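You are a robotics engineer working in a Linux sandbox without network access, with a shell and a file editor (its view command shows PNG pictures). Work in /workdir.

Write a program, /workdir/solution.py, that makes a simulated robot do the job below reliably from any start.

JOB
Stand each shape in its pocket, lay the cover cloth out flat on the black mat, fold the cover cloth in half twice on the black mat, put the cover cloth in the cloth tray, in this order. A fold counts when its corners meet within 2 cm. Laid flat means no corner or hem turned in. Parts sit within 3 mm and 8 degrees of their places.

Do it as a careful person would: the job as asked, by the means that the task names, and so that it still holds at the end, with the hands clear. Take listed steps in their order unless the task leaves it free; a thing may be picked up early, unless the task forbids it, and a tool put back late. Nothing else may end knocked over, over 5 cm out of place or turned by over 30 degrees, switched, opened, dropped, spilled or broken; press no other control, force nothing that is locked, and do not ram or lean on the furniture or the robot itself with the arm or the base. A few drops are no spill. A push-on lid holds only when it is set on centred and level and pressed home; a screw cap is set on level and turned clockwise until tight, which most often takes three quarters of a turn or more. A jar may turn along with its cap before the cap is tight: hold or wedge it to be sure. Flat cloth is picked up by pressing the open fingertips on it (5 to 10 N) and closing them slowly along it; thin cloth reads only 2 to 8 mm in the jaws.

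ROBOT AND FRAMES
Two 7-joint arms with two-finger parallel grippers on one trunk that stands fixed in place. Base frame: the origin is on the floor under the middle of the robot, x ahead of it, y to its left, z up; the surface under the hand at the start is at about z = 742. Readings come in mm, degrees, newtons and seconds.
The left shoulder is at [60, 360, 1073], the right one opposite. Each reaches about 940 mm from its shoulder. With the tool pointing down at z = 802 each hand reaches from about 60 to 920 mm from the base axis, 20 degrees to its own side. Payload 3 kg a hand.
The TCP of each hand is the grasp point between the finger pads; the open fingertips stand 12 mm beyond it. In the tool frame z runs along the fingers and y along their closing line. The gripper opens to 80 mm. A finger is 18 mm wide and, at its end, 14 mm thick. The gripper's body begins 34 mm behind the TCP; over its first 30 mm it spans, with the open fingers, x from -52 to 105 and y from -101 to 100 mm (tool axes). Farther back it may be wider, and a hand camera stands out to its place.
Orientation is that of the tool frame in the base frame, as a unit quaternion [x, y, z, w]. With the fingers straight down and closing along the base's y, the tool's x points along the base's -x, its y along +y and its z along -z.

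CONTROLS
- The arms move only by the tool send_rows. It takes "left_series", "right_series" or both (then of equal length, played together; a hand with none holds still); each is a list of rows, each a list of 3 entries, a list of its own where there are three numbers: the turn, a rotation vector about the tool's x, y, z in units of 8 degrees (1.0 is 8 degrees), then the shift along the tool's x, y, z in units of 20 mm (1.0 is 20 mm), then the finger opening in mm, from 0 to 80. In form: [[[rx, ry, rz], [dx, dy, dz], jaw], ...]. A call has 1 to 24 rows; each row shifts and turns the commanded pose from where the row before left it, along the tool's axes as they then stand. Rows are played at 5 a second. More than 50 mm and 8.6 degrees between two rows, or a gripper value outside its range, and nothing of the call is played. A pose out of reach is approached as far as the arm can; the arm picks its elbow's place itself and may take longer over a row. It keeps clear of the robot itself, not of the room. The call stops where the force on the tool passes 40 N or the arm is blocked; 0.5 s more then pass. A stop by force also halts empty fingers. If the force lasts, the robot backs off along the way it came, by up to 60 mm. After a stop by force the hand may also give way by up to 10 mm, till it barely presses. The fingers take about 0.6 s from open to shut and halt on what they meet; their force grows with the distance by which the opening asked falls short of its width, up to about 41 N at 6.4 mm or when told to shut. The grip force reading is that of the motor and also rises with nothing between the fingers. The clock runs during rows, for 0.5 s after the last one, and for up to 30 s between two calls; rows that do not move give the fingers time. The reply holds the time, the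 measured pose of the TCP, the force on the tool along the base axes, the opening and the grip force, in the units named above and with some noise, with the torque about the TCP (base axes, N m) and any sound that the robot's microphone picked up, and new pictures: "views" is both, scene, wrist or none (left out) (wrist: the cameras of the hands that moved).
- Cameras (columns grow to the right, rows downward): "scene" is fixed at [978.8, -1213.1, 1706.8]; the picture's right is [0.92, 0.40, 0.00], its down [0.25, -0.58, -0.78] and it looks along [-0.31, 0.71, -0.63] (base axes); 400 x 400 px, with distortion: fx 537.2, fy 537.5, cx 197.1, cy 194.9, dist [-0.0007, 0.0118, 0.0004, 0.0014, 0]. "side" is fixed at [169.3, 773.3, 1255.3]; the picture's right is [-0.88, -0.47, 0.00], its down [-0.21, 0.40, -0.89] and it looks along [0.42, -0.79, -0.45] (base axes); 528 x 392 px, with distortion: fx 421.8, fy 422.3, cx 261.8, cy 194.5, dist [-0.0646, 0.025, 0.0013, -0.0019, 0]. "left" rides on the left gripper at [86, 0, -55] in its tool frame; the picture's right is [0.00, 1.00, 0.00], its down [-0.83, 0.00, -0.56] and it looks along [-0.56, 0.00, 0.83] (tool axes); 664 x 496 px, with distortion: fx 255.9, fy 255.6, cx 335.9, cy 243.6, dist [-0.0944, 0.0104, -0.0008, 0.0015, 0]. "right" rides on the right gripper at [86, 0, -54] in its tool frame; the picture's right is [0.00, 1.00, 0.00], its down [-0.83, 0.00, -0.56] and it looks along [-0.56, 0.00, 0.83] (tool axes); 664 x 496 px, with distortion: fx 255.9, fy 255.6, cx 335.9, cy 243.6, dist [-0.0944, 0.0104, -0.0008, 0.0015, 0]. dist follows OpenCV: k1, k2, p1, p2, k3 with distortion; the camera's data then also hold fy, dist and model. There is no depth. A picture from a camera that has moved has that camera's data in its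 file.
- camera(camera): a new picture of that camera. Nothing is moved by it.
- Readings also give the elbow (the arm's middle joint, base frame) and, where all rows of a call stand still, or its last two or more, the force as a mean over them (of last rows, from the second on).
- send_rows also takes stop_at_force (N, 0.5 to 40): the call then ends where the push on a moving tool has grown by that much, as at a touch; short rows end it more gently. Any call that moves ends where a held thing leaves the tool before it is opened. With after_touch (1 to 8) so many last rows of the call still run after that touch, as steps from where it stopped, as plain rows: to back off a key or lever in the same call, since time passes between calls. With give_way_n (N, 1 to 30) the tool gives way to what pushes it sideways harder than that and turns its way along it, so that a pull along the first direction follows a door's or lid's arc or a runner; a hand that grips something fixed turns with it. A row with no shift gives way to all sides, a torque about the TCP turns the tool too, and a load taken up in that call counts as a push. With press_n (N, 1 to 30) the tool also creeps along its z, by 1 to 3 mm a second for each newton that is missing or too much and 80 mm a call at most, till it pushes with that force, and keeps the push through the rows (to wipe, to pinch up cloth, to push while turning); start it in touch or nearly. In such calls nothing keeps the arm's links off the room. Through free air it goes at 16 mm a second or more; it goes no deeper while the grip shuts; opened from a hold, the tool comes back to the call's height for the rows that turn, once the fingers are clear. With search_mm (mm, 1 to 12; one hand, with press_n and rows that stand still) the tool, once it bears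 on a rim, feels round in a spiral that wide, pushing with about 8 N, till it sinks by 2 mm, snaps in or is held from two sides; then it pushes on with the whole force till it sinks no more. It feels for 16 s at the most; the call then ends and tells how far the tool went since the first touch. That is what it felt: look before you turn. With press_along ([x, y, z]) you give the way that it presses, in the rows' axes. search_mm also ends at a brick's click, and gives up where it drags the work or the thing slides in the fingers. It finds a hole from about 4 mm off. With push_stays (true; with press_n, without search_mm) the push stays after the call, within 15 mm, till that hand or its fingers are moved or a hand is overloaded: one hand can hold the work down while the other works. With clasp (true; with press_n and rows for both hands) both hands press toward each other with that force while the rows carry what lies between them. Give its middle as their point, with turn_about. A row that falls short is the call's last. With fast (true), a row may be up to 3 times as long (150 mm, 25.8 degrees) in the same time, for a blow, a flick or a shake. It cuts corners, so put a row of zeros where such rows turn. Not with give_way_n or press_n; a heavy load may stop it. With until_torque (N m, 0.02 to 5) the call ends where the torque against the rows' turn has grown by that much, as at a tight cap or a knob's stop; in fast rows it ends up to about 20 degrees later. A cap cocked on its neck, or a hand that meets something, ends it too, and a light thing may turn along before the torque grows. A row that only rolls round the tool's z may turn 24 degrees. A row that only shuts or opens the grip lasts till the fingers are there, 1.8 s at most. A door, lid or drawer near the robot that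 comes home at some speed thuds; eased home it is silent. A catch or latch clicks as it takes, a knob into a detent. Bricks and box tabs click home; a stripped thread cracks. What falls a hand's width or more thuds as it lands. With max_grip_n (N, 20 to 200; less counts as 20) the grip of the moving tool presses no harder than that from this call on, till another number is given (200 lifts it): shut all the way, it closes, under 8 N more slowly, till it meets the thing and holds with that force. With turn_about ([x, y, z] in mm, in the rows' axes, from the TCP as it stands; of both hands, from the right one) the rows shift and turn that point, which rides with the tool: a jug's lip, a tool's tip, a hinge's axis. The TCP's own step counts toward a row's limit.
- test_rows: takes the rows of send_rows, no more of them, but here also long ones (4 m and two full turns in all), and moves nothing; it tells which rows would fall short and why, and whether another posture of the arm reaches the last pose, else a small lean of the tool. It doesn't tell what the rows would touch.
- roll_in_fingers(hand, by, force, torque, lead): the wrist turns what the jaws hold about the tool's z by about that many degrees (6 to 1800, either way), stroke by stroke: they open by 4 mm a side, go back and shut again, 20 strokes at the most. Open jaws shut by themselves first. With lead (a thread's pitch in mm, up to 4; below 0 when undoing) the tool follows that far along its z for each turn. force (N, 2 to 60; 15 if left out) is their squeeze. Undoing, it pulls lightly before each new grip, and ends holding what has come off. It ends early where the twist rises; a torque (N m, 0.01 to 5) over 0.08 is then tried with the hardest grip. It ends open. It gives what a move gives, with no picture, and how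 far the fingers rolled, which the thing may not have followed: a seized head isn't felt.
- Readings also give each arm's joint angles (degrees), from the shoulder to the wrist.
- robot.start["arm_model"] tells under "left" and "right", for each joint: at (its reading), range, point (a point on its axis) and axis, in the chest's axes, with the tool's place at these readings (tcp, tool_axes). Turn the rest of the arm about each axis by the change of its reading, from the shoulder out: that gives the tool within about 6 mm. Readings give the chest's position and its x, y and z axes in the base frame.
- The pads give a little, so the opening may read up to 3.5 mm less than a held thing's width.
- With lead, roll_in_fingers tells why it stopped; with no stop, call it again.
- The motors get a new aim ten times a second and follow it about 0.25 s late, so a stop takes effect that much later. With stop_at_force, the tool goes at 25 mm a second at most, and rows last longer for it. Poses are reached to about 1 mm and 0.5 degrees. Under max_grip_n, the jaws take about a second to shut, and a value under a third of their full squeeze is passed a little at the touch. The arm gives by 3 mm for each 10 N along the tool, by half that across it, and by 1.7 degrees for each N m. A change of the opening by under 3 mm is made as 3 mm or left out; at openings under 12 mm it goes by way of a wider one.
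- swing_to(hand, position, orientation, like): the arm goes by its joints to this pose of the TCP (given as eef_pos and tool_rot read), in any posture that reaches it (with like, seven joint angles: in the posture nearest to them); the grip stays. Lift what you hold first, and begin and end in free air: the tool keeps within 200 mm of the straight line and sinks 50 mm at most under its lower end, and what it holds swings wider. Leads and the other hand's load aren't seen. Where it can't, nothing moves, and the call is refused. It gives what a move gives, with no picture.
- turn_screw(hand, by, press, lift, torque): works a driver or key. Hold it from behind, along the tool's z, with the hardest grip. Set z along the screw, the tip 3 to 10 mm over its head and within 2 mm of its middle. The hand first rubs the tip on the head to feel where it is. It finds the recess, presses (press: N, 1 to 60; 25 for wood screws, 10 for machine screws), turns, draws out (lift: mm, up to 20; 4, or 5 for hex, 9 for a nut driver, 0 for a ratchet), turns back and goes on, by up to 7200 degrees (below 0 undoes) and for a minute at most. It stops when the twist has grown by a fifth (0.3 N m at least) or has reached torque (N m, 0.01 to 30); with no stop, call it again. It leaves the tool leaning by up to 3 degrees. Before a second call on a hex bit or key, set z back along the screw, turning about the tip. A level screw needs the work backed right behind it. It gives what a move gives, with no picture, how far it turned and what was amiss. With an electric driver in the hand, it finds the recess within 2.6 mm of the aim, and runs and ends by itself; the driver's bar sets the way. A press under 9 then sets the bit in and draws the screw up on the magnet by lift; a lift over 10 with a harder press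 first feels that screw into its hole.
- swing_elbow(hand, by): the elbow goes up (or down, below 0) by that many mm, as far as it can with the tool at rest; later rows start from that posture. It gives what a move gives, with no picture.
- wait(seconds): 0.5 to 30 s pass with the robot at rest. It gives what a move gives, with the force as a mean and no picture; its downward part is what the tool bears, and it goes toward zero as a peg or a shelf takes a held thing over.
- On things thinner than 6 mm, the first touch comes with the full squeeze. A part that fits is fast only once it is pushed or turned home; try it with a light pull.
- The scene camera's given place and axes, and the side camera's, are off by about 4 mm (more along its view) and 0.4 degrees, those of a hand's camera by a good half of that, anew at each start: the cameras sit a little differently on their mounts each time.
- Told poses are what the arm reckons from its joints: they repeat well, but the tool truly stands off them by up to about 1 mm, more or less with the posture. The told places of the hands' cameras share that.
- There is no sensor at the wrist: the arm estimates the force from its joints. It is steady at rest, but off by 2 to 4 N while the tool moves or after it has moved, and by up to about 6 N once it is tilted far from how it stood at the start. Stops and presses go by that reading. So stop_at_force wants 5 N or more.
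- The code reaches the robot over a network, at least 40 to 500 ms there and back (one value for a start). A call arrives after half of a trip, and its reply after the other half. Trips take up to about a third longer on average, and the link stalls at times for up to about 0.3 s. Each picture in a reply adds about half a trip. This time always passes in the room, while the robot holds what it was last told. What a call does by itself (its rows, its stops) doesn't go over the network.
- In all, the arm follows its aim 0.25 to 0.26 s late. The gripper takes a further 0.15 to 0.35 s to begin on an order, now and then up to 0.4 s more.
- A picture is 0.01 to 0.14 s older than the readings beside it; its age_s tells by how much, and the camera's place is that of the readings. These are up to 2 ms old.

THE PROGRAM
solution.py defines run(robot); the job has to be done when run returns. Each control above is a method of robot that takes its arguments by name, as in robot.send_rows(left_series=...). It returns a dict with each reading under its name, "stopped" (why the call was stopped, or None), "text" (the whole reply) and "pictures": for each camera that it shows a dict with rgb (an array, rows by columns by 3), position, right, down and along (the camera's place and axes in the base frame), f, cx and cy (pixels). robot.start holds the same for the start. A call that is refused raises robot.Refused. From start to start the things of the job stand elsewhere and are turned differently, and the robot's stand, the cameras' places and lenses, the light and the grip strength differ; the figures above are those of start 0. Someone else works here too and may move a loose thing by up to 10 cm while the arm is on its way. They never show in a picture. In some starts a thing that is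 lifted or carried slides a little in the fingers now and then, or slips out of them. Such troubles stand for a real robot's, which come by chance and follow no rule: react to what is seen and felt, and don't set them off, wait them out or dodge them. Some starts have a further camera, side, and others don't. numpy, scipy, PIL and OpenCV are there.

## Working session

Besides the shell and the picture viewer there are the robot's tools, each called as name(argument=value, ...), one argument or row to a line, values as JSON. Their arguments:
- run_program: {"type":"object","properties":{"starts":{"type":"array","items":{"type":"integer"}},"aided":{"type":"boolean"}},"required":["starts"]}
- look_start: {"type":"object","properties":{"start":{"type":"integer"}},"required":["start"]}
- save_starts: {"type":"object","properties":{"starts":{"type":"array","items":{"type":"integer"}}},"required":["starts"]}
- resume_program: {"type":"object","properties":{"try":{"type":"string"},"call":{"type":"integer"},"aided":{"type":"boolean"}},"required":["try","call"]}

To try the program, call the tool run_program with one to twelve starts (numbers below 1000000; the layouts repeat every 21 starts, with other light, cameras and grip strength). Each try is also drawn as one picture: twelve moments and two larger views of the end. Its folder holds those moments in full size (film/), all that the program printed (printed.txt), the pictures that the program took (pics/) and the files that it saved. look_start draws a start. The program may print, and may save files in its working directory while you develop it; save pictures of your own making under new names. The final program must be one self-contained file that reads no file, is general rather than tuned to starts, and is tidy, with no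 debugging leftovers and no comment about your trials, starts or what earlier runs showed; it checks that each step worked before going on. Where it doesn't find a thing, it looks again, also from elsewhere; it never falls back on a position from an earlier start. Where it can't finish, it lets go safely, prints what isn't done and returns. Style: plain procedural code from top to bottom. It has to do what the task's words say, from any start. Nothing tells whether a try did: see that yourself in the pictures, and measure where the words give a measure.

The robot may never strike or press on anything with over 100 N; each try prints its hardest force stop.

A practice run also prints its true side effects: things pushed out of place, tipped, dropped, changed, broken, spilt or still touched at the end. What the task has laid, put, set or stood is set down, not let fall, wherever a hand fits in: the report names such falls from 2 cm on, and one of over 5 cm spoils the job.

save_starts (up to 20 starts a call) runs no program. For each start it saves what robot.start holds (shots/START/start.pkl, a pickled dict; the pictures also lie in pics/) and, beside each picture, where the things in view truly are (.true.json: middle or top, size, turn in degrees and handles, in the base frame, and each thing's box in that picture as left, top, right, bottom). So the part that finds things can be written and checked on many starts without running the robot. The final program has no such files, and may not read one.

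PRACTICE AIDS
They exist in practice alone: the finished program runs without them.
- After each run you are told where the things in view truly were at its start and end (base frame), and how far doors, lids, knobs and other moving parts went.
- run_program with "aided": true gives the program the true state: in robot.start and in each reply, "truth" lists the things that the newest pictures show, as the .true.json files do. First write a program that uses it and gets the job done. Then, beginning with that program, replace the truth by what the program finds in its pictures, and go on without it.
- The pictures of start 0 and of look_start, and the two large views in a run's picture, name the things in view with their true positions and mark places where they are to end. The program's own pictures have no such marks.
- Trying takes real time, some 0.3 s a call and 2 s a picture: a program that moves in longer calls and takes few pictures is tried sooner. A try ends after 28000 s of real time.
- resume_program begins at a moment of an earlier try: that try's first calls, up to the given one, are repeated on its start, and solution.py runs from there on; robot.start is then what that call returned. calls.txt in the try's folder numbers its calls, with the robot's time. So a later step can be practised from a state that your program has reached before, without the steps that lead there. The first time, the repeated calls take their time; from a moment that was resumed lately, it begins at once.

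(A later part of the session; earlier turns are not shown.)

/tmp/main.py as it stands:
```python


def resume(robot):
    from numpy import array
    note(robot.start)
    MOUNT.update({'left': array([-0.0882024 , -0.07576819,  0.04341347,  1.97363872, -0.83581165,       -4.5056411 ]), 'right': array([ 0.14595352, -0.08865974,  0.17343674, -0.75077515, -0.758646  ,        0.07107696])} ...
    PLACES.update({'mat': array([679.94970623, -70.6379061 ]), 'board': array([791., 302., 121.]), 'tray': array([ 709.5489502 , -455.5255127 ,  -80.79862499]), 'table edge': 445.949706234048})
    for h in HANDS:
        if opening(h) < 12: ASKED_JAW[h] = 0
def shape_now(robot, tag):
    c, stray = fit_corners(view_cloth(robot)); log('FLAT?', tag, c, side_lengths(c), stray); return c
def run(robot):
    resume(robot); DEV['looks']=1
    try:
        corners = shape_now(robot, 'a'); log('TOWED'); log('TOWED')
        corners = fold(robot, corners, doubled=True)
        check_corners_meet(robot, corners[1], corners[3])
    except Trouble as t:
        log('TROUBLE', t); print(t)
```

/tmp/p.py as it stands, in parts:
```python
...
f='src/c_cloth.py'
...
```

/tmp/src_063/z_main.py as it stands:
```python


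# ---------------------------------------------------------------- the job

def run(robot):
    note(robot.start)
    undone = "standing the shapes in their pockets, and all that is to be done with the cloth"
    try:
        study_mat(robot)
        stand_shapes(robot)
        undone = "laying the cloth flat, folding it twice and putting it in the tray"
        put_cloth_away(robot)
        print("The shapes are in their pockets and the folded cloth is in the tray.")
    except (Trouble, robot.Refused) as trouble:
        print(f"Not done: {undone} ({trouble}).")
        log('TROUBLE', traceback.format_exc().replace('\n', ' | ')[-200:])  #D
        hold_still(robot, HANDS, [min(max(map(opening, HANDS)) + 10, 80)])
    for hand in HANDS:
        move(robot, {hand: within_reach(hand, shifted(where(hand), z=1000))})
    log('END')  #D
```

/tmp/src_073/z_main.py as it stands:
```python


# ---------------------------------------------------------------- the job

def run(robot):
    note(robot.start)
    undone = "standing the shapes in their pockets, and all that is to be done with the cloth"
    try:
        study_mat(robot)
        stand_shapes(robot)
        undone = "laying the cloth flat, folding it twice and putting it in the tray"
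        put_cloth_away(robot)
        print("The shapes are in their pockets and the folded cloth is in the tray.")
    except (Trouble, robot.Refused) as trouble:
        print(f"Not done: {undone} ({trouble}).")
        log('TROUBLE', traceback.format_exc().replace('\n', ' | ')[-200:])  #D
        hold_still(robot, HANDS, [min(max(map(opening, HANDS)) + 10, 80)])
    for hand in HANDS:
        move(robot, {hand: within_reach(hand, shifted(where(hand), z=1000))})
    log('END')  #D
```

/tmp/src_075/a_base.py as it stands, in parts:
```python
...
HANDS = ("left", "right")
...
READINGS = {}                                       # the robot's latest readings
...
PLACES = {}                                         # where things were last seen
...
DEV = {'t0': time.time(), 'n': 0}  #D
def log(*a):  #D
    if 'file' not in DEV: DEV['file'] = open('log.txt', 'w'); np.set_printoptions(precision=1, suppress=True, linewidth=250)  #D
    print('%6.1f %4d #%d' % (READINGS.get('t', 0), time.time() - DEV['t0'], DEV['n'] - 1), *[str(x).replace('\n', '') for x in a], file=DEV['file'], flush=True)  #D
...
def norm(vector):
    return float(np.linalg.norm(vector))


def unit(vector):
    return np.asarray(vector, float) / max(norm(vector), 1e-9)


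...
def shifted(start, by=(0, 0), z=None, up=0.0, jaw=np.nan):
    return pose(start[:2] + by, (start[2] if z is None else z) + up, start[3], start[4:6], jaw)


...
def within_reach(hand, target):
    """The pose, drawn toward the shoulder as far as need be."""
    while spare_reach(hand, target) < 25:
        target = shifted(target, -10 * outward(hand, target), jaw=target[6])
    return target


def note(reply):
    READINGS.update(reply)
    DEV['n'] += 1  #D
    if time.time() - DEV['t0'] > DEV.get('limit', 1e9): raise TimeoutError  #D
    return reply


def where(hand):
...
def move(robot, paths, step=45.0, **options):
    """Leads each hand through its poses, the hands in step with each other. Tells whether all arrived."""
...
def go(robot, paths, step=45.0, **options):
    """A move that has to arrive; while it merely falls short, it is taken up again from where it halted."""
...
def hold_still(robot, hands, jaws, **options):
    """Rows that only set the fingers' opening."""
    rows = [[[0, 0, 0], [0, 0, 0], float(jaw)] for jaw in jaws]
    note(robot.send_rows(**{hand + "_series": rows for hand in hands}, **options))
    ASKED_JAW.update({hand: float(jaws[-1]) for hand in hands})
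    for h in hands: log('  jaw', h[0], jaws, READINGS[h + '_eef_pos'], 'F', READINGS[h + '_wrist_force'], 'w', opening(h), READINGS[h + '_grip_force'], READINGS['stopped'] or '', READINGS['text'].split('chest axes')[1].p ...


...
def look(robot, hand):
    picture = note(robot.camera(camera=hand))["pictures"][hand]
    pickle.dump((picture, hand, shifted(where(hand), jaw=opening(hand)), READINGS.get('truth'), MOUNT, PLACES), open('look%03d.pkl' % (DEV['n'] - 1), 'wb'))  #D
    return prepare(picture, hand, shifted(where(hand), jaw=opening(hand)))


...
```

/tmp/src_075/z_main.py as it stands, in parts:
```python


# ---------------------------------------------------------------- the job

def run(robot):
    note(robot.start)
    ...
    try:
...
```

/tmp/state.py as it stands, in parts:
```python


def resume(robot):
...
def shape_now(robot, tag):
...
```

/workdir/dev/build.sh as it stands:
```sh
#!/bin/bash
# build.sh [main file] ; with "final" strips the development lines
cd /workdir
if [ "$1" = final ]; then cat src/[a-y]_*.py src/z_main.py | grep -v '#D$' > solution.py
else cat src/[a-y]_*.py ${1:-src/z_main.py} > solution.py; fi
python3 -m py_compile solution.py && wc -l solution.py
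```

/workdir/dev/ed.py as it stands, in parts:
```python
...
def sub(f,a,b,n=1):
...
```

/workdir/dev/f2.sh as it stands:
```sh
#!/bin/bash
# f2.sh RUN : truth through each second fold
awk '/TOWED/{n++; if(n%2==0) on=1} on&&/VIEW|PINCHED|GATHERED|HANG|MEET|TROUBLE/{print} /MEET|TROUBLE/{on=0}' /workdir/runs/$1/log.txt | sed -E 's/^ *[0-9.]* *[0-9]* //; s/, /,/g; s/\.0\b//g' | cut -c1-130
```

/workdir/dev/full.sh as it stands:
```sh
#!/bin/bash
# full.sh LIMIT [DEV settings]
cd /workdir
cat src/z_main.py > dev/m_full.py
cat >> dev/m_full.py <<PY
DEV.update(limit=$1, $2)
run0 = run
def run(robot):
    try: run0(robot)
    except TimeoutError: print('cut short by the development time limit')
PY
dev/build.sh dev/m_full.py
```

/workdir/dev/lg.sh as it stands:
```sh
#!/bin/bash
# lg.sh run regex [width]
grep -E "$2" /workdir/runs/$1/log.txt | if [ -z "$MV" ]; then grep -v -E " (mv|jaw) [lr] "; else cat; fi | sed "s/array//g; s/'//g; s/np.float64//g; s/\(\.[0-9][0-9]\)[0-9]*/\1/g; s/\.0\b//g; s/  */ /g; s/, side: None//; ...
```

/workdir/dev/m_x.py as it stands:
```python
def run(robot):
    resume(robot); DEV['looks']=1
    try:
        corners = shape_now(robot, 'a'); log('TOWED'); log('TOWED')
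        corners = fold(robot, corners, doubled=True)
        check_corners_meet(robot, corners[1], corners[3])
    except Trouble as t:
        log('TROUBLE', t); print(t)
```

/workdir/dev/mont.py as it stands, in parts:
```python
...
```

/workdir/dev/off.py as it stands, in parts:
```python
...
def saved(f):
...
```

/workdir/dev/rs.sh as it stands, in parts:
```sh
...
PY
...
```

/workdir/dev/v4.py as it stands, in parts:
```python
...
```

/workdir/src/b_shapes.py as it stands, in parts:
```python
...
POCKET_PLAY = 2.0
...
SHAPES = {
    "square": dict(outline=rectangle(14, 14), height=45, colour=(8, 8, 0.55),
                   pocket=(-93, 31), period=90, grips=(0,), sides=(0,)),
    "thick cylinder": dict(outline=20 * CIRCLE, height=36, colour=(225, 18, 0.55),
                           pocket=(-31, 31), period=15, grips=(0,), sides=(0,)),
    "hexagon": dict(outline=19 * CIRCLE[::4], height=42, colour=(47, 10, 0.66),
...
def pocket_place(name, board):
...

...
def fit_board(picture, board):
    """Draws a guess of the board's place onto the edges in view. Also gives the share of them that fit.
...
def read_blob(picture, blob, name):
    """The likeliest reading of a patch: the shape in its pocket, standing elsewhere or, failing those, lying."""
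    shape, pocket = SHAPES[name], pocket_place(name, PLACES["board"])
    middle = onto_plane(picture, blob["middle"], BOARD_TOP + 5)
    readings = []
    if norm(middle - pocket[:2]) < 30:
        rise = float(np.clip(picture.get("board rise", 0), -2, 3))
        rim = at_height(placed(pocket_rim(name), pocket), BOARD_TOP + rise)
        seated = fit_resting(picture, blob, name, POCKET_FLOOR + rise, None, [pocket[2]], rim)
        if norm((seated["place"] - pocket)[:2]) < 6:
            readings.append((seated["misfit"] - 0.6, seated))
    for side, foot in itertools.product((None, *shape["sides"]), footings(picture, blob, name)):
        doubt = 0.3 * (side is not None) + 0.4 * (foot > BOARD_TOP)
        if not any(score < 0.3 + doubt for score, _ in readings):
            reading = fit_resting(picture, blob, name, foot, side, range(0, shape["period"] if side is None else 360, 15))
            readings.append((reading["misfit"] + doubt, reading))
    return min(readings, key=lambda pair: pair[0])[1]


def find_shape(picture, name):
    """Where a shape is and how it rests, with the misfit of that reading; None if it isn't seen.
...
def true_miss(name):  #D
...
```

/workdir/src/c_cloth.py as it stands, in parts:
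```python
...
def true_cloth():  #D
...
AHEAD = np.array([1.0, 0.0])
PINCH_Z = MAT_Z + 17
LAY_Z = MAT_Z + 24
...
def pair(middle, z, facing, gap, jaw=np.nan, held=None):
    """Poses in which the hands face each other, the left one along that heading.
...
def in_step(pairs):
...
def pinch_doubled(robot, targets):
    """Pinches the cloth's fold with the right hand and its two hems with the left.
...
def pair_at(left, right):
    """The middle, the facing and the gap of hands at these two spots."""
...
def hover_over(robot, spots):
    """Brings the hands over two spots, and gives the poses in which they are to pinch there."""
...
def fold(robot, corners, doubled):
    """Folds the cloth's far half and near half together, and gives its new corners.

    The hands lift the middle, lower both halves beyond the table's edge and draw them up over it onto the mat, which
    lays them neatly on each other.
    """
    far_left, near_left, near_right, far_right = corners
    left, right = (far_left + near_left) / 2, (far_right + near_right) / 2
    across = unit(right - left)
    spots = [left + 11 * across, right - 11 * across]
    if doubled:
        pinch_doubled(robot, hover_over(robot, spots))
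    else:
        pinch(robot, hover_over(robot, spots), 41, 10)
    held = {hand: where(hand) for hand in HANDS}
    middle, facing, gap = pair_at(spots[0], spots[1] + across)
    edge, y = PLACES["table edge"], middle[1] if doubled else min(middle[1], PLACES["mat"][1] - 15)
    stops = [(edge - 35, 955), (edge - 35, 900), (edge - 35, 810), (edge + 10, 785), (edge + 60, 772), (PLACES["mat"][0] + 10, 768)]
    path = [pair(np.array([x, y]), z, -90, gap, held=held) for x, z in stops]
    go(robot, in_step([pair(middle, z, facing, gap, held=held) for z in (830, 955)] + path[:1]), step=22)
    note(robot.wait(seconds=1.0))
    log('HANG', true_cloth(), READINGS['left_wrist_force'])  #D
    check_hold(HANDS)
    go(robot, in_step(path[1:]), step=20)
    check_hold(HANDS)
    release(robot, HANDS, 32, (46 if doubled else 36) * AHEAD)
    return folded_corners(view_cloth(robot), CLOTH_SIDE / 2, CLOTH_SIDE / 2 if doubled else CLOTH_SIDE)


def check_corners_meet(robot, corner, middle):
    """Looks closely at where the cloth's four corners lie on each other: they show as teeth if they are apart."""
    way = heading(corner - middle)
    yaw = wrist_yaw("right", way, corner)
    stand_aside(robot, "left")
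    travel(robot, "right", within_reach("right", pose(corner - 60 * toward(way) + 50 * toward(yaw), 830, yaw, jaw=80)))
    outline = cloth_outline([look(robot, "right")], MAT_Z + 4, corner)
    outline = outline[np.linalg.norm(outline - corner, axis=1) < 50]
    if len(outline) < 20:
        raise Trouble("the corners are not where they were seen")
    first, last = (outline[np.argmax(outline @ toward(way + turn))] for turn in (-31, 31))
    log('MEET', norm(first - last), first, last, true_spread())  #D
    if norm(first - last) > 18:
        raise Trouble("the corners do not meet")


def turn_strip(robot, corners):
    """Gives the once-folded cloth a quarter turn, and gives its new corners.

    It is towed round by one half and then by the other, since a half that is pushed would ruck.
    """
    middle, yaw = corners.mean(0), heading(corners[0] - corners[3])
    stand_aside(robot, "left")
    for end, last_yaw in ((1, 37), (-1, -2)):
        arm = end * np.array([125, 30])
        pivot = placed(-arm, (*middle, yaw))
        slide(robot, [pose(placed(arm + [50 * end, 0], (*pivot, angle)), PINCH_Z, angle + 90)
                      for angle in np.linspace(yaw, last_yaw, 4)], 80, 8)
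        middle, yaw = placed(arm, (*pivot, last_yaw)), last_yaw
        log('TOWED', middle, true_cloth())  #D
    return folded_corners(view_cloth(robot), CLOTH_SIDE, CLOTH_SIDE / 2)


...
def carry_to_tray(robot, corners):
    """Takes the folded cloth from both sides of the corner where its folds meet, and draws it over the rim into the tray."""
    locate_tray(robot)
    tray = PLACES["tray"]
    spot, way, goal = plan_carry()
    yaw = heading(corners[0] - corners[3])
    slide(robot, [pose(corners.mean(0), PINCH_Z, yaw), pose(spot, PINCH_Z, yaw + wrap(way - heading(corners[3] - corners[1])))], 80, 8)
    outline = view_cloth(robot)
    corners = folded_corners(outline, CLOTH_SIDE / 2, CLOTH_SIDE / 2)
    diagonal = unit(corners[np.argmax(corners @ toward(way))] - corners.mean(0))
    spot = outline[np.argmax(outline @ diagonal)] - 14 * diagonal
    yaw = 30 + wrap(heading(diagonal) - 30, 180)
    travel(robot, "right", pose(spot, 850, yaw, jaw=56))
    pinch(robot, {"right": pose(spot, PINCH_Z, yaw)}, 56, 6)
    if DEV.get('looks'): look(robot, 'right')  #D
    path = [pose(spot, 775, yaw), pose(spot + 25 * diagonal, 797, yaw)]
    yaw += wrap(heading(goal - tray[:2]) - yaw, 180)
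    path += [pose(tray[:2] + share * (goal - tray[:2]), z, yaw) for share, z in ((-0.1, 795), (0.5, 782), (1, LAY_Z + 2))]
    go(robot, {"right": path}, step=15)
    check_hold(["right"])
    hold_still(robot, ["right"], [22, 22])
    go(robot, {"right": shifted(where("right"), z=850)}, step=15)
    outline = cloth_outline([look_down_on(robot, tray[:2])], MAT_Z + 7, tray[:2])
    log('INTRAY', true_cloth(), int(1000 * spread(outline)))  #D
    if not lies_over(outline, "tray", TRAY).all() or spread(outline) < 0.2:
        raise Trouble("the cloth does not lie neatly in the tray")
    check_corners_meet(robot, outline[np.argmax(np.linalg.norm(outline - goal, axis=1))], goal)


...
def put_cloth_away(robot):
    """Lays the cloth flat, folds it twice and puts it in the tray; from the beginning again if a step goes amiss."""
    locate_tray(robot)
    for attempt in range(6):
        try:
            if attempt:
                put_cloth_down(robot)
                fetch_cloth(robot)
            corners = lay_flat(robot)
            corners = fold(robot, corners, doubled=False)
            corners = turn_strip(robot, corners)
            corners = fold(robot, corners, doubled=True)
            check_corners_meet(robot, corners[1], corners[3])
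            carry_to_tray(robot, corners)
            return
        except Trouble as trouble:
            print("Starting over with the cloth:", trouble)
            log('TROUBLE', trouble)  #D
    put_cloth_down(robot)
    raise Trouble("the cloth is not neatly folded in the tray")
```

```bash
cd /workdir; cat > /tmp/e.py <<'EOF'
import sys; sys.path.insert(0,'dev')
from ed import *
sub('src/b_shapes.py','''        if norm((seated["place"] - pocket)[:2]) < 6:
            readings.append((seated["misfit"] - 0.6, seated))
''','''        offset = (seated["place"] - pocket)[:2]
        excess = max(norm(offset) - POCKET_PLAY - 1, 0)
        seated["place"][:2] -= excess * unit(offset)
        readings.append((seated["misfit"] - 0.6 + (excess / 8) ** 2, seated))
''')
sub('src/c_cloth.py','def check_corners_meet(robot, corner, middle):','def check_corners_meet(robot, corner, middle, within):')
sub('src/c_cloth.py','if norm(first - last) > 18:','if norm(first - last) > within:')
sub('src/c_cloth.py','axis=1))], goal)','axis=1))], goal, 16)')
sub('src/c_cloth.py','check_corners_meet(robot, corners[1], corners[3])','check_corners_meet(robot, corners[1], corners[3], 14)')
sub('dev/m_x.py','corners[3])','corners[3], 14)')
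EOF
python3 /tmp/e.py; ls dev; cat dev/t_fit*.py 2>/dev/null | head -40
```

```text
base0.py
base1.py
beam.py
both.sh
build.sh
c_cloth_splay.py
cl.sh
colstat.py
crop.py
cs.sh
e1.py
e10.py
e11.py
e12.py
e13.py
e14.py
e15.py
e16.py
e17.py
e2.py
e3.py
e4.py
e5.py
e6.py
e7.py
e8.py
e9.py
ed.py
f2.sh
full.sh
kin.py
lg.sh
ln.sh
m_conv.py
m_f2.py
m_fall.py
m_flat.py
m_full.py
m_gap.py
m_rec.py
m_rel.py
m_shapes.py
m_x.py
mont.py
off.py
pin.py
rs.sh
show.sh
sm.sh
ss.sh
summ.py
t1.py
t10.py
t11.py
t12.py
t2.py
t3.py
t4.py
t5.py
t6.py
t7.py
t8.py
t9.py
v1.py
v2.py
v3.py
v4.py
v5.py
vis.py
x_lib.py
```

```bash
cd /workdir; cat > /tmp/t.py <<'EOF'
import sys; R=sys.argv[1:]; sys.argv=sys.argv[:1]
exec(open('/workdir/dev/off.py').read())
tot=bad=0
for r in R:
  for n in sorted(int(f.split('look')[1][:-4]) for f in glob.glob('/workdir/runs/%s/look*.pkl'%r)):
    p=saved('/workdir/runs/%s/look%03d.pkl'%(r,n))
    if p['hand']!='left' or 'board' not in PLACES or p['tool'][2]>990 or p['tool'][6]<12: continue
    b,share=fit_board(p,PLACES['board'])
    if share<0.5: continue
    PLACES['board']=b
    for name in SHAPES:
        m=true_miss(name)
        if m is None or norm(m[:2])>35: continue
        if norm(pocket_place(name,b)[:2]-p['tool'][:2])>(25 if p['tool'][2]<900 else 200): continue
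        s=find_shape(p,name); tot+=1
        if m[4]<800 and (not s or s['seated']!=(m[4]<750)):
            bad+=1; print(r,n,int(p['tool'][2]),name,m,s and (round(s['misfit'],2),s['foot'],s['side'],s['seated']))
print(tot,bad)
EOF
(timeout 280 python3 /tmp/t.py 075_start16 076_start17 > /tmp/o1 2>&1 &); timeout 280 python3 /tmp/t.py 077_start17 077_start18 076_start18 > /tmp/o2 2>&1; sleep 5; tail -15 /tmp/o1 /tmp/o2 2>/dev/null || (tail -n 15 /tmp/o1; tail -n 15 /tmp/o2)
```

```text
197 0
194 0
```

```bash
cd /workdir; cp -r src /tmp/src_085; dev/full.sh 2500 "looks=1"
```

```text
1806 solution.py
```

run_program(
  starts=[43,44],
  aided=true,
)

```text
start 43: the program ran to its end; ended at 1008 s after 551 calls; force stops 0; side effects: cover cloth is still touched; picture: runs/085_start43/film.png
truly, at the start (base frame, mm): shape board middle [876.0, 182.0, 750.0], turned -151.0 degrees; square prism middle [659.0, 365.0, 762.0], turned 83.0 degrees; thick cylinder middle [511.0, 91.0, 758.0], turned -86.0 degrees; hexagonal prism middle [580.0, 108.0, 761.0], turned -123.0 degrees; triangular prism middle [564.0, 367.0, 760.0], turned -61.0 degrees; thin cylinder middle [609.0, 238.0, 765.0], turned -160.0 degrees; flat slab middle [659.0, 160.0, 758.0], turned -115.0 degrees; diamond prism middle [519.0, 246.0, 760.0], turned -91.0 degrees; oval prism middle [666.0, 245.0, 759.0], turned 172.0 degrees; cover cloth middle [682.0, -222.0, 762.0], its own corners [[623.0, -106.0, 745.0], [589.0, -262.0, 743.0], [719.0, -285.0, 788.0], [757.0, -219.0, 743.0]], 29% lying open; black mat top [680.0, -170.0, 742.0], turned -90.0 degrees; cloth tray top [641.0, -596.0, 744.0], turned -108.0 degrees; cloth tray middle [641.0, -596.0, 757.0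], turned -108.0 degrees
truly, at the end (base frame, mm): shape board middle [873.0, 182.0, 750.0], turned -151.0 degrees; square prism middle [968.0, 201.0, 768.0], turned 29.0 degrees; thick cylinder middle [914.0, 170.0, 764.0], turned -77.0 degrees; hexagonal prism middle [860.0, 140.0, 767.0], turned -92.0 degrees; triangular prism middle [807.0, 115.0, 766.0], turned -31.0 degrees; thin cylinder middle [940.0, 255.0, 771.0], turned -166.0 degrees; flat slab middle [886.0, 225.0, 764.0], turned -152.0 degrees; diamond prism middle [832.0, 195.0, 766.0], turned -151.0 degrees; oval prism middle [777.0, 164.0, 765.0], turned -154.0 degrees; cover cloth middle [668.0, -172.0, 743.0], its own corners [[850.0, 14.0, 744.0], [476.0, 7.0, 747.0], [481.0, -352.0, 750.0], [839.0, -347.0, 762.0]], 98% lying open; black mat top [680.0, -170.0, 742.0], turned -90.0 degrees; cloth tray top [641.0, -596.0, 744.0], turned -108.0 degrees
Starting over with the cloth: the corners do not meet
cut short by the development time limit

start 44: the program ran to its end; ended at 970 s after 579 calls; force stops 0; side effects: cover cloth is still touched; picture: runs/085_start44/film.png
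truly, at the start (base frame, mm): shape board middle [736.0, 241.0, 750.0], turned 104.0 degrees; square prism middle [538.0, 293.0, 762.0], turned 84.0 degrees; thick cylinder middle [577.0, 105.0, 758.0], turned 131.0 degrees; hexagonal prism middle [582.0, 240.0, 761.0], turned -102.0 degrees; triangular prism middle [580.0, 401.0, 760.0], turned 83.0 degrees; thin cylinder middle [590.0, 313.0, 765.0], turned -20.0 degrees; flat slab middle [589.0, 177.0, 758.0], turned -120.0 degrees; diamond prism middle [480.0, 333.0, 760.0], turned 120.0 degrees; oval prism middle [517.0, 395.0, 759.0], turned 76.0 degrees; cover cloth middle [669.0, -238.0, 763.0], its own corners [[564.0, -151.0, 746.0], [592.0, -306.0, 743.0], [686.0, -263.0, 796.0], [719.0, -133.0, 745.0]], 29% lying open; black mat top [680.0, -170.0, 742.0], turned -90.0 degrees; cloth tray top [674.0, -580.0, 744.0], turned -98.0 degrees
truly, at the end (base frame, mm): shape board middle [734.0, 239.0, 750.0], turned 105.0 degrees; square prism middle [728.0, 140.0, 768.0], turned 105.0 degrees; thick cylinder middle [712.0, 200.0, 764.0], turned 132.0 degrees; hexagonal prism middle [697.0, 261.0, 767.0], turned -135.0 degrees; triangular prism middle [675.0, 319.0, 766.0], turned 105.0 degrees; thin cylinder middle [788.0, 156.0, 771.0], turned -36.0 degrees; flat slab middle [772.0, 217.0, 764.0], turned -75.0 degrees; diamond prism middle [756.0, 276.0, 766.0], turned 105.0 degrees; oval prism middle [741.0, 337.0, 765.0], turned 105.0 degrees; cover cloth middle [412.0, -135.0, 858.0], its own corners [[425.0, -51.0, 767.0], [408.0, -58.0, 763.0], [410.0, -49.0, 769.0], [418.0, -46.0, 776.0]], 5% lying open; black mat top [680.0, -170.0, 742.0], turned -90.0 degrees; cloth tray top [674.0, -580.0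, 744.0], turned -98.0 degrees
Starting over with the cloth: the corners do not meet
cut short by the development time limit
```

```bash
cd /workdir; cat dev/sm.sh; dev/sm.sh 085 | head -70
```

```text
#!/bin/bash
for r in /workdir/runs/$1*; do r=$(basename $r); echo $r; /workdir/dev/lg.sh $r "SHAPES DONE|FLAT|TROUBLE|TOWED|MEET|STRETCHED|INTRAY|passed its limit|left the tool|blocked|TRAIL|END" 400 | sed -E 's/^ *([0-9]+)[.0-9]* /\1 /; s/FLAT\? ([0-9]* ?)\[\[.*\]\]/F \1/; s/\.[0-9]+//g; s/(SHAPES DONE).*/\1/; s/(TOWED).*\]\],/\1/' | cut -c1-150 | awk '/STRETCHED/{printf " S%s", $5; next} {printf "\n%s", $0}' | tail -${2:-40}; echo; done
085_start43

286 351 #173 SHAPES DONE
296 363 #181 F  [261 157 207 185] 36 274 S220
333 508 #201 F  [146. 335 352 257] 37 468 S279
372 642 #221 F  [345 226 335 328] 22 659 S183
415 847 #241 F  [327 379 352 228] 18 699 S338
448 984 #261 FLAT? draw [275 361 291 367] 9 [129 -10]
470 1012 #273 FLAT? draw [376 362 369 362] 10 [ 4 -3]
470 1012 #273 F  [376 362 369 362] 10 963
503 1082 #290 F 374  [187. 373. 186 367] 8
520 1107 #296 TOWED 0, 757)
529 1124 #301 TOWED 0, 755)
536 1133 #307 F 187  [369 185 377 185] 6
583 1255 #332 F 187  [184 189 185 187] 8
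592 1261 #335 MEET 18 [537 -42] [521 -52] (24, [[4, 3, 0], [16, 9, 1], [0, -9, 0]])
592 1261 #335 TROUBLE the corners do not meet
613 1278 #348 F  [184 190 187. 187] 8 249 S159
648 1482 #368 F  [227 220 138 186] 54 239 S131
684 1597 #388 F  [152 194 198 181] 15 232 S155
722 1710 #408 F  [243 102 248 255] 47 292 S206
758 1819 #428 F  [289 175 233 221] 34 299
758 1819 #428 TRAIL right [ 639 -322 756. 7 0. 0. nan]
801 1901 #446 F  [213 221 259 149] 34 254 S409
842 2023 #466 F  [ 32 407 321 533] 105 449 S164
879 2157 #486 F  [340 86 353 267] 24 412 S453
916 2267 #506 F  [397 350 282 234] 59 457 S172
958 2389 #526 F  [338 402 381 217] 49 733 S345
995 2480 #546 FLAT? draw [284 361 291 363] 20 [124 5]
085_start44

185 229 #120 SHAPES DONE
194 243 #128 F  [256 152 218 164] 28 266 S318
233 375 #148 F  [315 287 304 327] 10 678 S258
264 487 #168 F  [324 355 328 299] 13 757 S335
300 607 #188 F  [318 288. 330. 345] 12 725 S250
332 740 #208 F  [324 361. 327 299] 8 763 S337
364 897 #228 FLAT? draw [289 335 304 297] 6 [116. -35]
383 942 #240 FLAT? draw [375 350 379 291] 6 [2 0]
383 942 #240 F  [375 350 379 291] 6 860 S334
417 1026 #260 F  [321. 289 282 339] 6 675 S264
450 1098 #280 F  [318 378 323 352] 44 821 S350
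482 1168 #300 FLAT? draw [288 369 289. 372] 7 [121 7. ]
504 1193 #312 FLAT? draw [376 370. 374. 368] 8 [2 0]
504 1193 #312 F  [376 370. 374. 368] 8 988
535 1261 #329 F 374  [188 378 186 371] 8
551 1283 #335 TOWED 0, 755)
560 1310 #340 TOWED 0, 756)
567 1322 #346 F 187  [374 185 377 188] 8
609 1496 #371 F 187  [186 192. 189 188] 11
618 1502 #374 MEET 19 [537. -41] [518 -47] (20, [[-10, -12, 14], [-11, -13, 0], [-11, -17, 0]])
618 1502 #374 TROUBLE the corners do not meet
637 1519 #387 F  [186 190 188 189. ] 11 253 S158
671 1648 #407 F  [183 139 200 198] 28 224 S362
707 1786 #427 F  [399 266 94 386] 18 488 S317
743 1888 #447 F  [342 367 314 362] 11 856 S348
774 1973 #467 FLAT? draw [289 371 289 369] 18 [121. 4]
795 2003 #479 FLAT? draw [376 371 374 368] 15 [3 2]
795 2003 #479 F  [376 371 374 368] 15 987 S344
829 2094 #499 F  [324 368 321 368] 10 847 S345
861 2211 #519 FLAT? draw [288 372 287 372. ] 9 [122 -7]
881 2242 #531 FLAT? draw [375 370 375 371] 9 [4 0]
881 2242 #531 F  [375 370 375 371] 9 993
912 2343 #548 F 374  [188 376 187 372. ] 6
928 2376 #554 TOWED 0, 750)
937 2405 #559 TOWED 0, 751)
944 2417 #565 F 187  [373 185 377 189] 6
```

```bash
cd /workdir; for r in 085_start43 085_start44; do grep -E "VIEW|TOWED|HANG" runs/$r/log.txt | grep -B3 -A1 -m1 TOWED | sed -E 's/^ *[0-9.]* *[0-9]* //; s/, /,/g' | cut -c1-120; dev/f2.sh $r | head -14; done; python3 dev/v4.py "085_start43:z<840;085_start44:z<840" 4 "150,420,170,500" 0.9
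```

```text
#273 VIEW ([[853,-355,743],[482,-354,743],[477,6,743],[850,19,743]],0.98,750.0)
#280 HANG ([[418,-369,768],[400,-364,768],[426,3,771],[429,1,771]],0.09,956.0) [-0.3,0.5,0.3]
#290 VIEW ([[523,-373,743],[522,-370,743],[525,2,743],[529,3,743]],0.5,757.0)
#296 TOWED [ 721.6 -212.3] ([[520,-257,743],[521,-253,743],[814,-26,743],[818,-29,743]],0.5,757.0)
#301 TOWED [ 677.4 -138.7] ([[492,-48,743],[496,-46,743],[863,-43,743],[864,-47,743]],0.5,755.0)
#307 VIEW ([[492,-48,743],[496,-46,743],[863,-43,743],[864,-47,743]],0.5,755)
#312 PINCHED [2.8] ([[494,-60,743],[498,-58,743],[864,-58,743],[864,-62,743]],0.48,759)
#317 GATHERED ([[504,-51,743],[508,-49,743],[854,-50,743],[858,-56,743]],0.46,761)
#320 PINCHED [2.2,2.8] ([[508,-47,743],[512,-45,743],[846,-44,743],[850,-52,743]],0.46,761)
#322 HANG ([[416,-47,768],[407,-44,773],[419,-40,776],[417,-51,768]],0.05,957) [-1.6,-3,-1.1]
#332 VIEW ([[521,-49,743],[525,-46,743],[537,-40,744],[521,-58,743]],0.26,763)
#335 MEET 18.177557502507632 [537.3 -42.9] [521.8 -52.4] (24,[[4,3,0],[16,9,1],[0,-9,0]])
#312 VIEW ([[480,15,745],[485,-350,754],[850,-357,748],[855,13,743]],0.98,754.0)
#319 HANG ([[407,3,766],[395,-365,775],[437,-367,777],[421,-4,768]],0.09,957.0) [0.0,-0.8,1.3]
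#329 VIEW ([[518,1,745],[529,-373,755],[532,-376,743],[527,-2,743]],0.5,756.0)
#335 TOWED [ 725.3 -211.7] ([[817,-24,745],[526,-257,754],[525,-261,743],[820,-33,743]],0.51,755.0)
#340 TOWED [ 681.1 -138.2] ([[868,-44,745],[498,-50,754],[495,-52,743],[864,-53,743]],0.51,756.0)
#346 VIEW ([[868,-44,745],[498,-50,754],[495,-52,743],[864,-53,743]],0.51,756)
#351 PINCHED [2.7] ([[869,-61,745],[501,-66,755],[498,-68,743],[865,-68,743]],0.48,759)
#356 GATHERED ([[860,-52,745],[511,-57,755],[507,-61,743],[857,-59,743]],0.47,761)
#359 PINCHED [3.2,2.7] ([[856,-48,745],[513,-55,755],[510,-57,743],[854,-56,743]],0.46,762)
#361 HANG ([[417,-50,767],[390,-55,774],[414,-59,767],[415,-58,766]],0.05,957) [-0.6,-2.4,1.6]
#371 VIEW ([[533,-40,743],[523,-52,757],[522,-53,743],[522,-57,743]],0.26,762)
#374 MEET 19.737910276746714 [537.  -41.7] [518.3 -47.9] (20,[[-10,-12,14],[-11,-13,0],[-11,-17,0]])
#565 VIEW ([[868,-48,747],[497,-51,747],[496,-49,748],[866,-44,748]],0.51,751)
#570 PINCHED [2.6] ([[868,-60,747],[500,-66,746],[498,-64,747],[866,-56,748]],0.48,759)
#575 GATHERED ([[859,-53,747],[510,-56,746],[508,-55,747],[857,-49,749]],0.47,762)
#578 PINCHED [4.2,2.6] ([[849,-44,747],[510,-56,746],[508,-55,747],[842,-38,746]],0.46,766)
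```

View /workdir/out/m1.png

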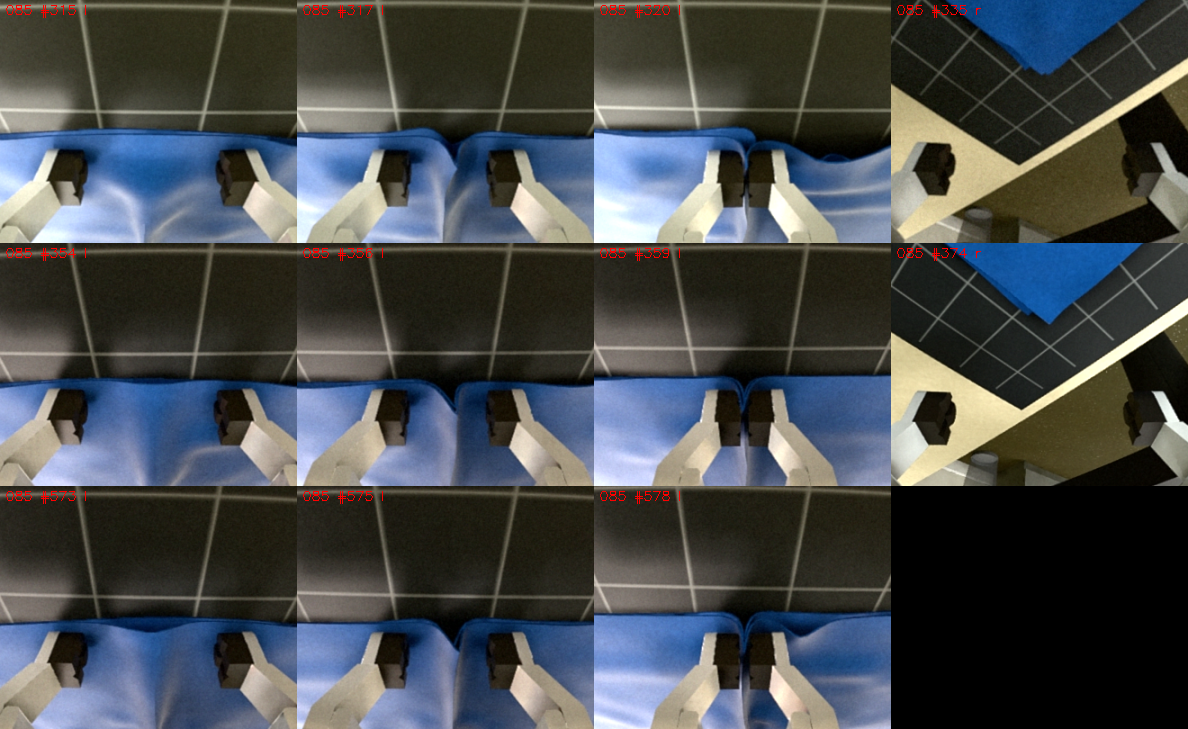

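```bash
cd /workdir; cat > dev/m_y.py <<'EOF'
def run(robot):
    resume(robot); DEV['looks']=0
    corners = shape_now(robot, 'a'); log('TOWED'); log('TOWED')
    far_left, near_left, near_right, far_right = corners
    left, right = (far_left + near_left) / 2, (far_right + near_right) / 2
    across = unit(right - left)
    spots = [left + 11 * across, right - 11 * across]
    pinch_doubled(robot, hover_over(robot, spots))
    held = {hand: where(hand) for hand in HANDS}
    middle, facing, gap = pair_at(spots[0], spots[1] + across)
    edge, y = PLACES["table edge"], middle[1]
    stops = [(edge - 35, 955), (edge - 35, 900), (edge - 35, 810), (edge + 10, 785), (edge + 60, 772), (edge+150, 770), (PLACES["mat"][0] + 10, 768)]
    path = [pair(np.array([x, y]), z, -90, gap, held=held) for x, z in stops]
    go(robot, in_step([pair(middle, z, facing, gap, held=held) for z in (830, 955)] + path[:1]), step=22)
    note(robot.wait(seconds=1.0))
    log('HANG', true_cloth(), READINGS['left_wrist_force'], edge, y, gap)
    for k in (2,3,4,5,6):
        go(robot, in_step(path[k:k+1]), step=20)
        if k>3: look(robot,'left')
        log('HANG', stops[k], true_cloth())
    hold_still(robot, HANDS, [32]); look(robot,'left'); log('HANG open', true_cloth())
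    away=46*AHEAD
    move(robot, {hand: [shifted(where(hand), share * away, z=LAY_Z + 8) for share in (0.25, 1)] for hand in HANDS}, step=15)
    look(robot,'left'); log('HANG off', true_cloth())
    go(robot, {hand: within_reach(hand, shifted(where(hand), -away, z=830)) for hand in HANDS})
    look(robot,'left'); log('HANG up', true_cloth())
EOF
dev/rs.sh 077_start9 163 dev/m_y.py
```

```text
1818 solution.py
```

resume_program(
  try="077_start9",
  call=163,
  aided=true,
)

```text
start 9: the program ran to its end; ended at 319 s after 32 calls; force stops 0; side effects: none; picture: runs/086_start9/film.png
truly, at the start (base frame, mm): shape board middle [791.0, 302.0, 750.0], turned 121.0 degrees; square prism middle [570.0, 311.0, 762.0], turned 44.0 degrees; thick cylinder middle [508.0, 276.0, 758.0], turned -99.0 degrees; hexagonal prism middle [573.0, 213.0, 761.0], turned 175.0 degrees; triangular prism middle [495.0, 375.0, 760.0], turned 155.0 degrees; thin cylinder middle [636.0, 219.0, 765.0], turned -152.0 degrees; flat slab middle [487.0, 205.0, 758.0], turned -113.0 degrees; diamond prism middle [555.0, 457.0, 760.0], turned 86.0 degrees; oval prism middle [597.0, 374.0, 759.0], turned -108.0 degrees; cover cloth middle [673.0, -42.0, 763.0], its own corners [[542.0, -13.0, 752.0], [644.0, -115.0, 743.0], [698.0, -39.0, 797.0], [692.0, 82.0, 743.0]], 28% lying open; black mat top [680.0, -70.0, 742.0], turned -90.0 degrees; cloth tray top [708.0, -458.0, 744.0], turned -81.0 degrees; cloth tray middle [708.0, -458.0, 757.0], turned -81.0 degrees
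truly, at the end (base frame, mm): shape board middle [791.0, 302.0, 750.0], turned 121.0 degrees; square prism middle [570.0, 311.0, 762.0], turned 44.0 degrees; thick cylinder middle [508.0, 276.0, 758.0], turned -99.0 degrees; hexagonal prism middle [573.0, 213.0, 761.0], turned 175.0 degrees; triangular prism middle [495.0, 375.0, 760.0], turned 155.0 degrees; thin cylinder middle [636.0, 219.0, 765.0], turned -152.0 degrees; flat slab middle [487.0, 205.0, 758.0], turned -113.0 degrees; diamond prism middle [555.0, 457.0, 760.0], turned 86.0 degrees; oval prism middle [597.0, 374.0, 759.0], turned -108.0 degrees; cover cloth middle [615.0, -37.0, 745.0], its own corners [[524.0, 53.0, 750.0], [522.0, 48.0, 744.0], [522.0, 44.0, 743.0], [534.0, 53.0, 743.0]], 25% lying open; black mat top [680.0, -70.0, 742.0], turned -90.0 degrees; cloth tray top [708.0, -458.0, 744.0], turned -81.0 degrees; cloth tray middle [708.0, -458.0, 757.0], turned -81.0 degrees
```

```bash
cd /workdir; dev/f2.sh 086_start9 | head -30; grep -m1 HANG runs/086_start9/log.txt | cut -c100-;  python3 dev/v4.py "086_start9:z<850" 3 "130,420,100,520" 0.9
```

```text
#11 PINCHED [2.6] ([[497,35,750],[498,33,743],[866,38,743],[859,41,743]],0.48,759)
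#14 GATHERED ([[507,45,749],[507,43,743],[857,45,743],[850,48,743]],0.47,762)
#16 PINCHED [3.2,2.6] ([[507,45,749],[508,43,743],[853,49,743],[846,52,743]],0.46,762)
#18 HANG ([[398,49,772],[406,44,766],[410,47,763],[414,49,773]],0.05,957) [-0.6,-0.3,0.2] 445.949706234048 -38.78418468413189 164.
#19 HANG (410.949706234048,810) ([[397,47,627],[406,43,622],[410,45,619],[414,48,628]],0.05,813)
#20 HANG (455.949706234048,785) ([[408,49,609],[416,43,602],[420,43,599],[425,48,609]],0.07,788)
#22 HANG (505.949706234048,772) ([[422,52,645],[432,46,642],[437,42,639],[440,50,651]],0.13,775)
#24 HANG (595.949706234048,770) ([[429,52,746],[429,47,739],[428,43,738],[441,52,740]],0.24,773)
#26 HANG (np.float64(689.94970623),768) ([[524,53,750],[522,48,744],[522,44,743],[534,53,743]],0.24,771)
#28 HANG open ([[524,53,750],[522,48,744],[522,44,743],[534,53,743]],0.25,763)
#30 HANG off ([[524,53,750],[522,48,744],[522,44,743],[534,53,743]],0.25,759)
#32 HANG up ([[524,53,750],[522,48,744],[522,44,743],[534,53,743]],0.25,759)
) [-0.6, -0.3, 0.2] 445.949706234048 -38.78418468413189 164.96989672913512
```

View /workdir/out/m1.png

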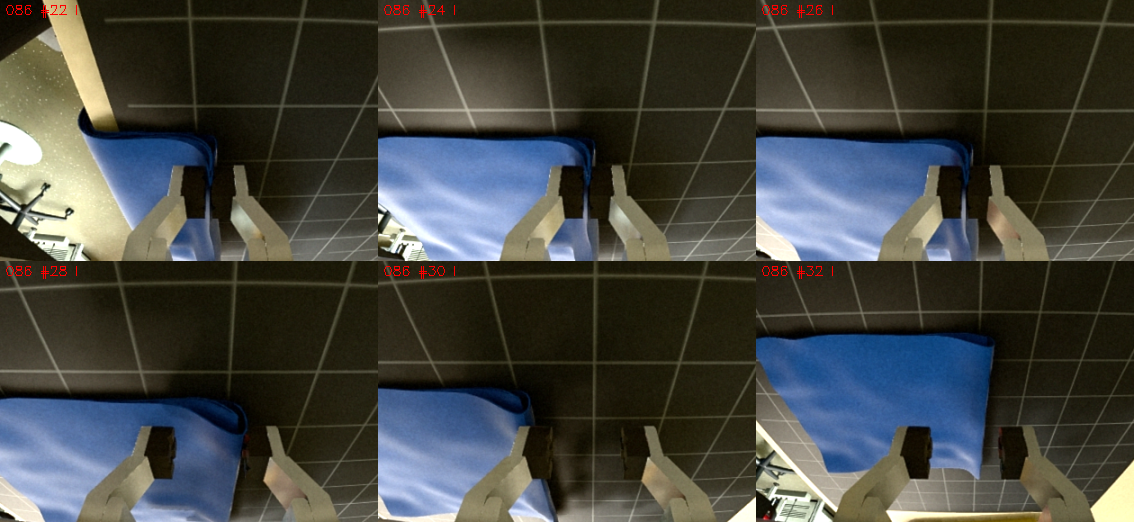

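```bash
cd /workdir; python3 - <<'EOF'
s=open('dev/m_y.py').read()
i=s.index("    for k in (2,3,4,5,6):")
s=s[:i]+'''    go(robot, in_step(path[1:]), step=20)
    log('HANG laid', true_cloth())
    hold_still(robot, HANDS, [32])
    away=46*AHEAD
    move(robot, {hand: [shifted(where(hand), share * away, z=LAY_Z + 8) for share in (0.25, 1)] for hand in HANDS}, step=15)
    look(robot,'left'); log('HANG off', true_cloth())
    for back in (8,0):
        go(robot, {hand: [shifted(where(hand), -back*AHEAD), shifted(where(hand), -back*AHEAD, z=PINCH_Z+2)] for hand in HANDS}, step=6)
        hold_still(robot, HANDS, [32] * 5, press_n=5)
        look(robot,'left'); log('HANG pressed', true_cloth())
        move(robot, {hand: shifted(where(hand), 25*AHEAD) for hand in HANDS}, step=7, press_n=5)
        look(robot,'left'); log('HANG drawn', true_cloth())
        go(robot, {hand: shifted(where(hand), z=790) for hand in HANDS})
        look(robot,'left'); look(robot,'right'); log('HANG up', true_cloth())
'''
open('dev/m_y.py','w').write(s)
EOF
dev/rs.sh 077_start9 163 dev/m_y.py
```

```text
1822 solution.py
```

resume_program(
  try="077_start9",
  call=163,
  aided=true,
)

```text
start 9: the program ran to its end; ended at 327 s after 38 calls; force stops 1, the hardest at 40 N; side effects: none; picture: runs/087_start9/film.png
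truly, at the start (base frame, mm): shape board middle [791.0, 302.0, 750.0], turned 121.0 degrees; square prism middle [570.0, 311.0, 762.0], turned 44.0 degrees; thick cylinder middle [508.0, 276.0, 758.0], turned -99.0 degrees; hexagonal prism middle [573.0, 213.0, 761.0], turned 175.0 degrees; triangular prism middle [495.0, 375.0, 760.0], turned 155.0 degrees; thin cylinder middle [636.0, 219.0, 765.0], turned -152.0 degrees; flat slab middle [487.0, 205.0, 758.0], turned -113.0 degrees; diamond prism middle [555.0, 457.0, 760.0], turned 86.0 degrees; oval prism middle [597.0, 374.0, 759.0], turned -108.0 degrees; cover cloth middle [673.0, -42.0, 763.0], its own corners [[542.0, -13.0, 752.0], [644.0, -115.0, 743.0], [698.0, -39.0, 797.0], [692.0, 82.0, 743.0]], 28% lying open; black mat top [680.0, -70.0, 742.0], turned -90.0 degrees; cloth tray top [708.0, -458.0, 744.0], turned -81.0 degrees; cloth tray middle [708.0, -458.0, 757.0], turned -81.0 degrees
truly, at the end (base frame, mm): shape board middle [791.0, 302.0, 750.0], turned 121.0 degrees; square prism middle [570.0, 311.0, 762.0], turned 44.0 degrees; thick cylinder middle [508.0, 276.0, 758.0], turned -99.0 degrees; hexagonal prism middle [573.0, 213.0, 761.0], turned 175.0 degrees; triangular prism middle [495.0, 375.0, 760.0], turned 155.0 degrees; thin cylinder middle [636.0, 219.0, 765.0], turned -152.0 degrees; flat slab middle [487.0, 205.0, 758.0], turned -113.0 degrees; diamond prism middle [555.0, 457.0, 760.0], turned 86.0 degrees; oval prism middle [597.0, 374.0, 759.0], turned -108.0 degrees; cover cloth middle [652.0, -23.0, 744.0], its own corners [[587.0, 86.0, 750.0], [579.0, 80.0, 743.0], [577.0, 76.0, 743.0], [581.0, 76.0, 743.0]], 27% lying open; black mat top [680.0, -70.0, 742.0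], turned -90.0 degrees; cloth tray top [708.0, -458.0, 744.0], turned -81.0 degrees; cloth tray middle [708.0, -458.0, 757.0], turned -81.0 degrees
```

```bash
cd /workdir; dev/f2.sh 087_start9 | head -30;  python3 dev/v4.py "087_start9:z<850" 5 "130,420,130,450" 0.75
```

```text
#11 PINCHED [2.6] ([[497,35,750],[498,33,743],[867,36,743],[860,40,743]],0.48,759)
#14 GATHERED ([[508,45,749],[508,43,743],[858,44,743],[851,47,743]],0.47,763)
#16 PINCHED [3.5,2.6] ([[520,54,749],[513,46,743],[854,48,743],[847,51,743]],0.46,764)
#18 HANG ([[406,56,778],[412,43,764],[417,46,763],[420,49,772]],0.06,956) [-0.5,0.4,0.6] 445.949706234048 -38.873860909099406 164.
#19 HANG laid ([[536,65,749],[531,57,743],[530,53,743],[534,53,743]],0.24,772)
#22 HANG off ([[535,65,749],[531,57,743],[530,53,743],[534,53,743]],0.26,759)
#25 HANG pressed ([[537,62,751],[532,56,743],[531,52,743],[535,53,743]],0.27,760)
#27 HANG drawn ([[563,76,750],[555,69,743],[553,66,743],[557,66,743]],0.27,761)
#30 HANG up ([[563,76,750],[555,69,743],[553,65,743],[557,66,743]],0.27,760)
#33 HANG pressed ([[563,76,750],[555,69,743],[553,65,743],[557,66,743]],0.27,760)
#35 HANG drawn ([[587,86,750],[579,80,743],[577,76,743],[581,76,743]],0.27,760)
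#38 HANG up ([[587,86,750],[579,80,743],[577,76,743],[581,76,743]],0.27,760)
```

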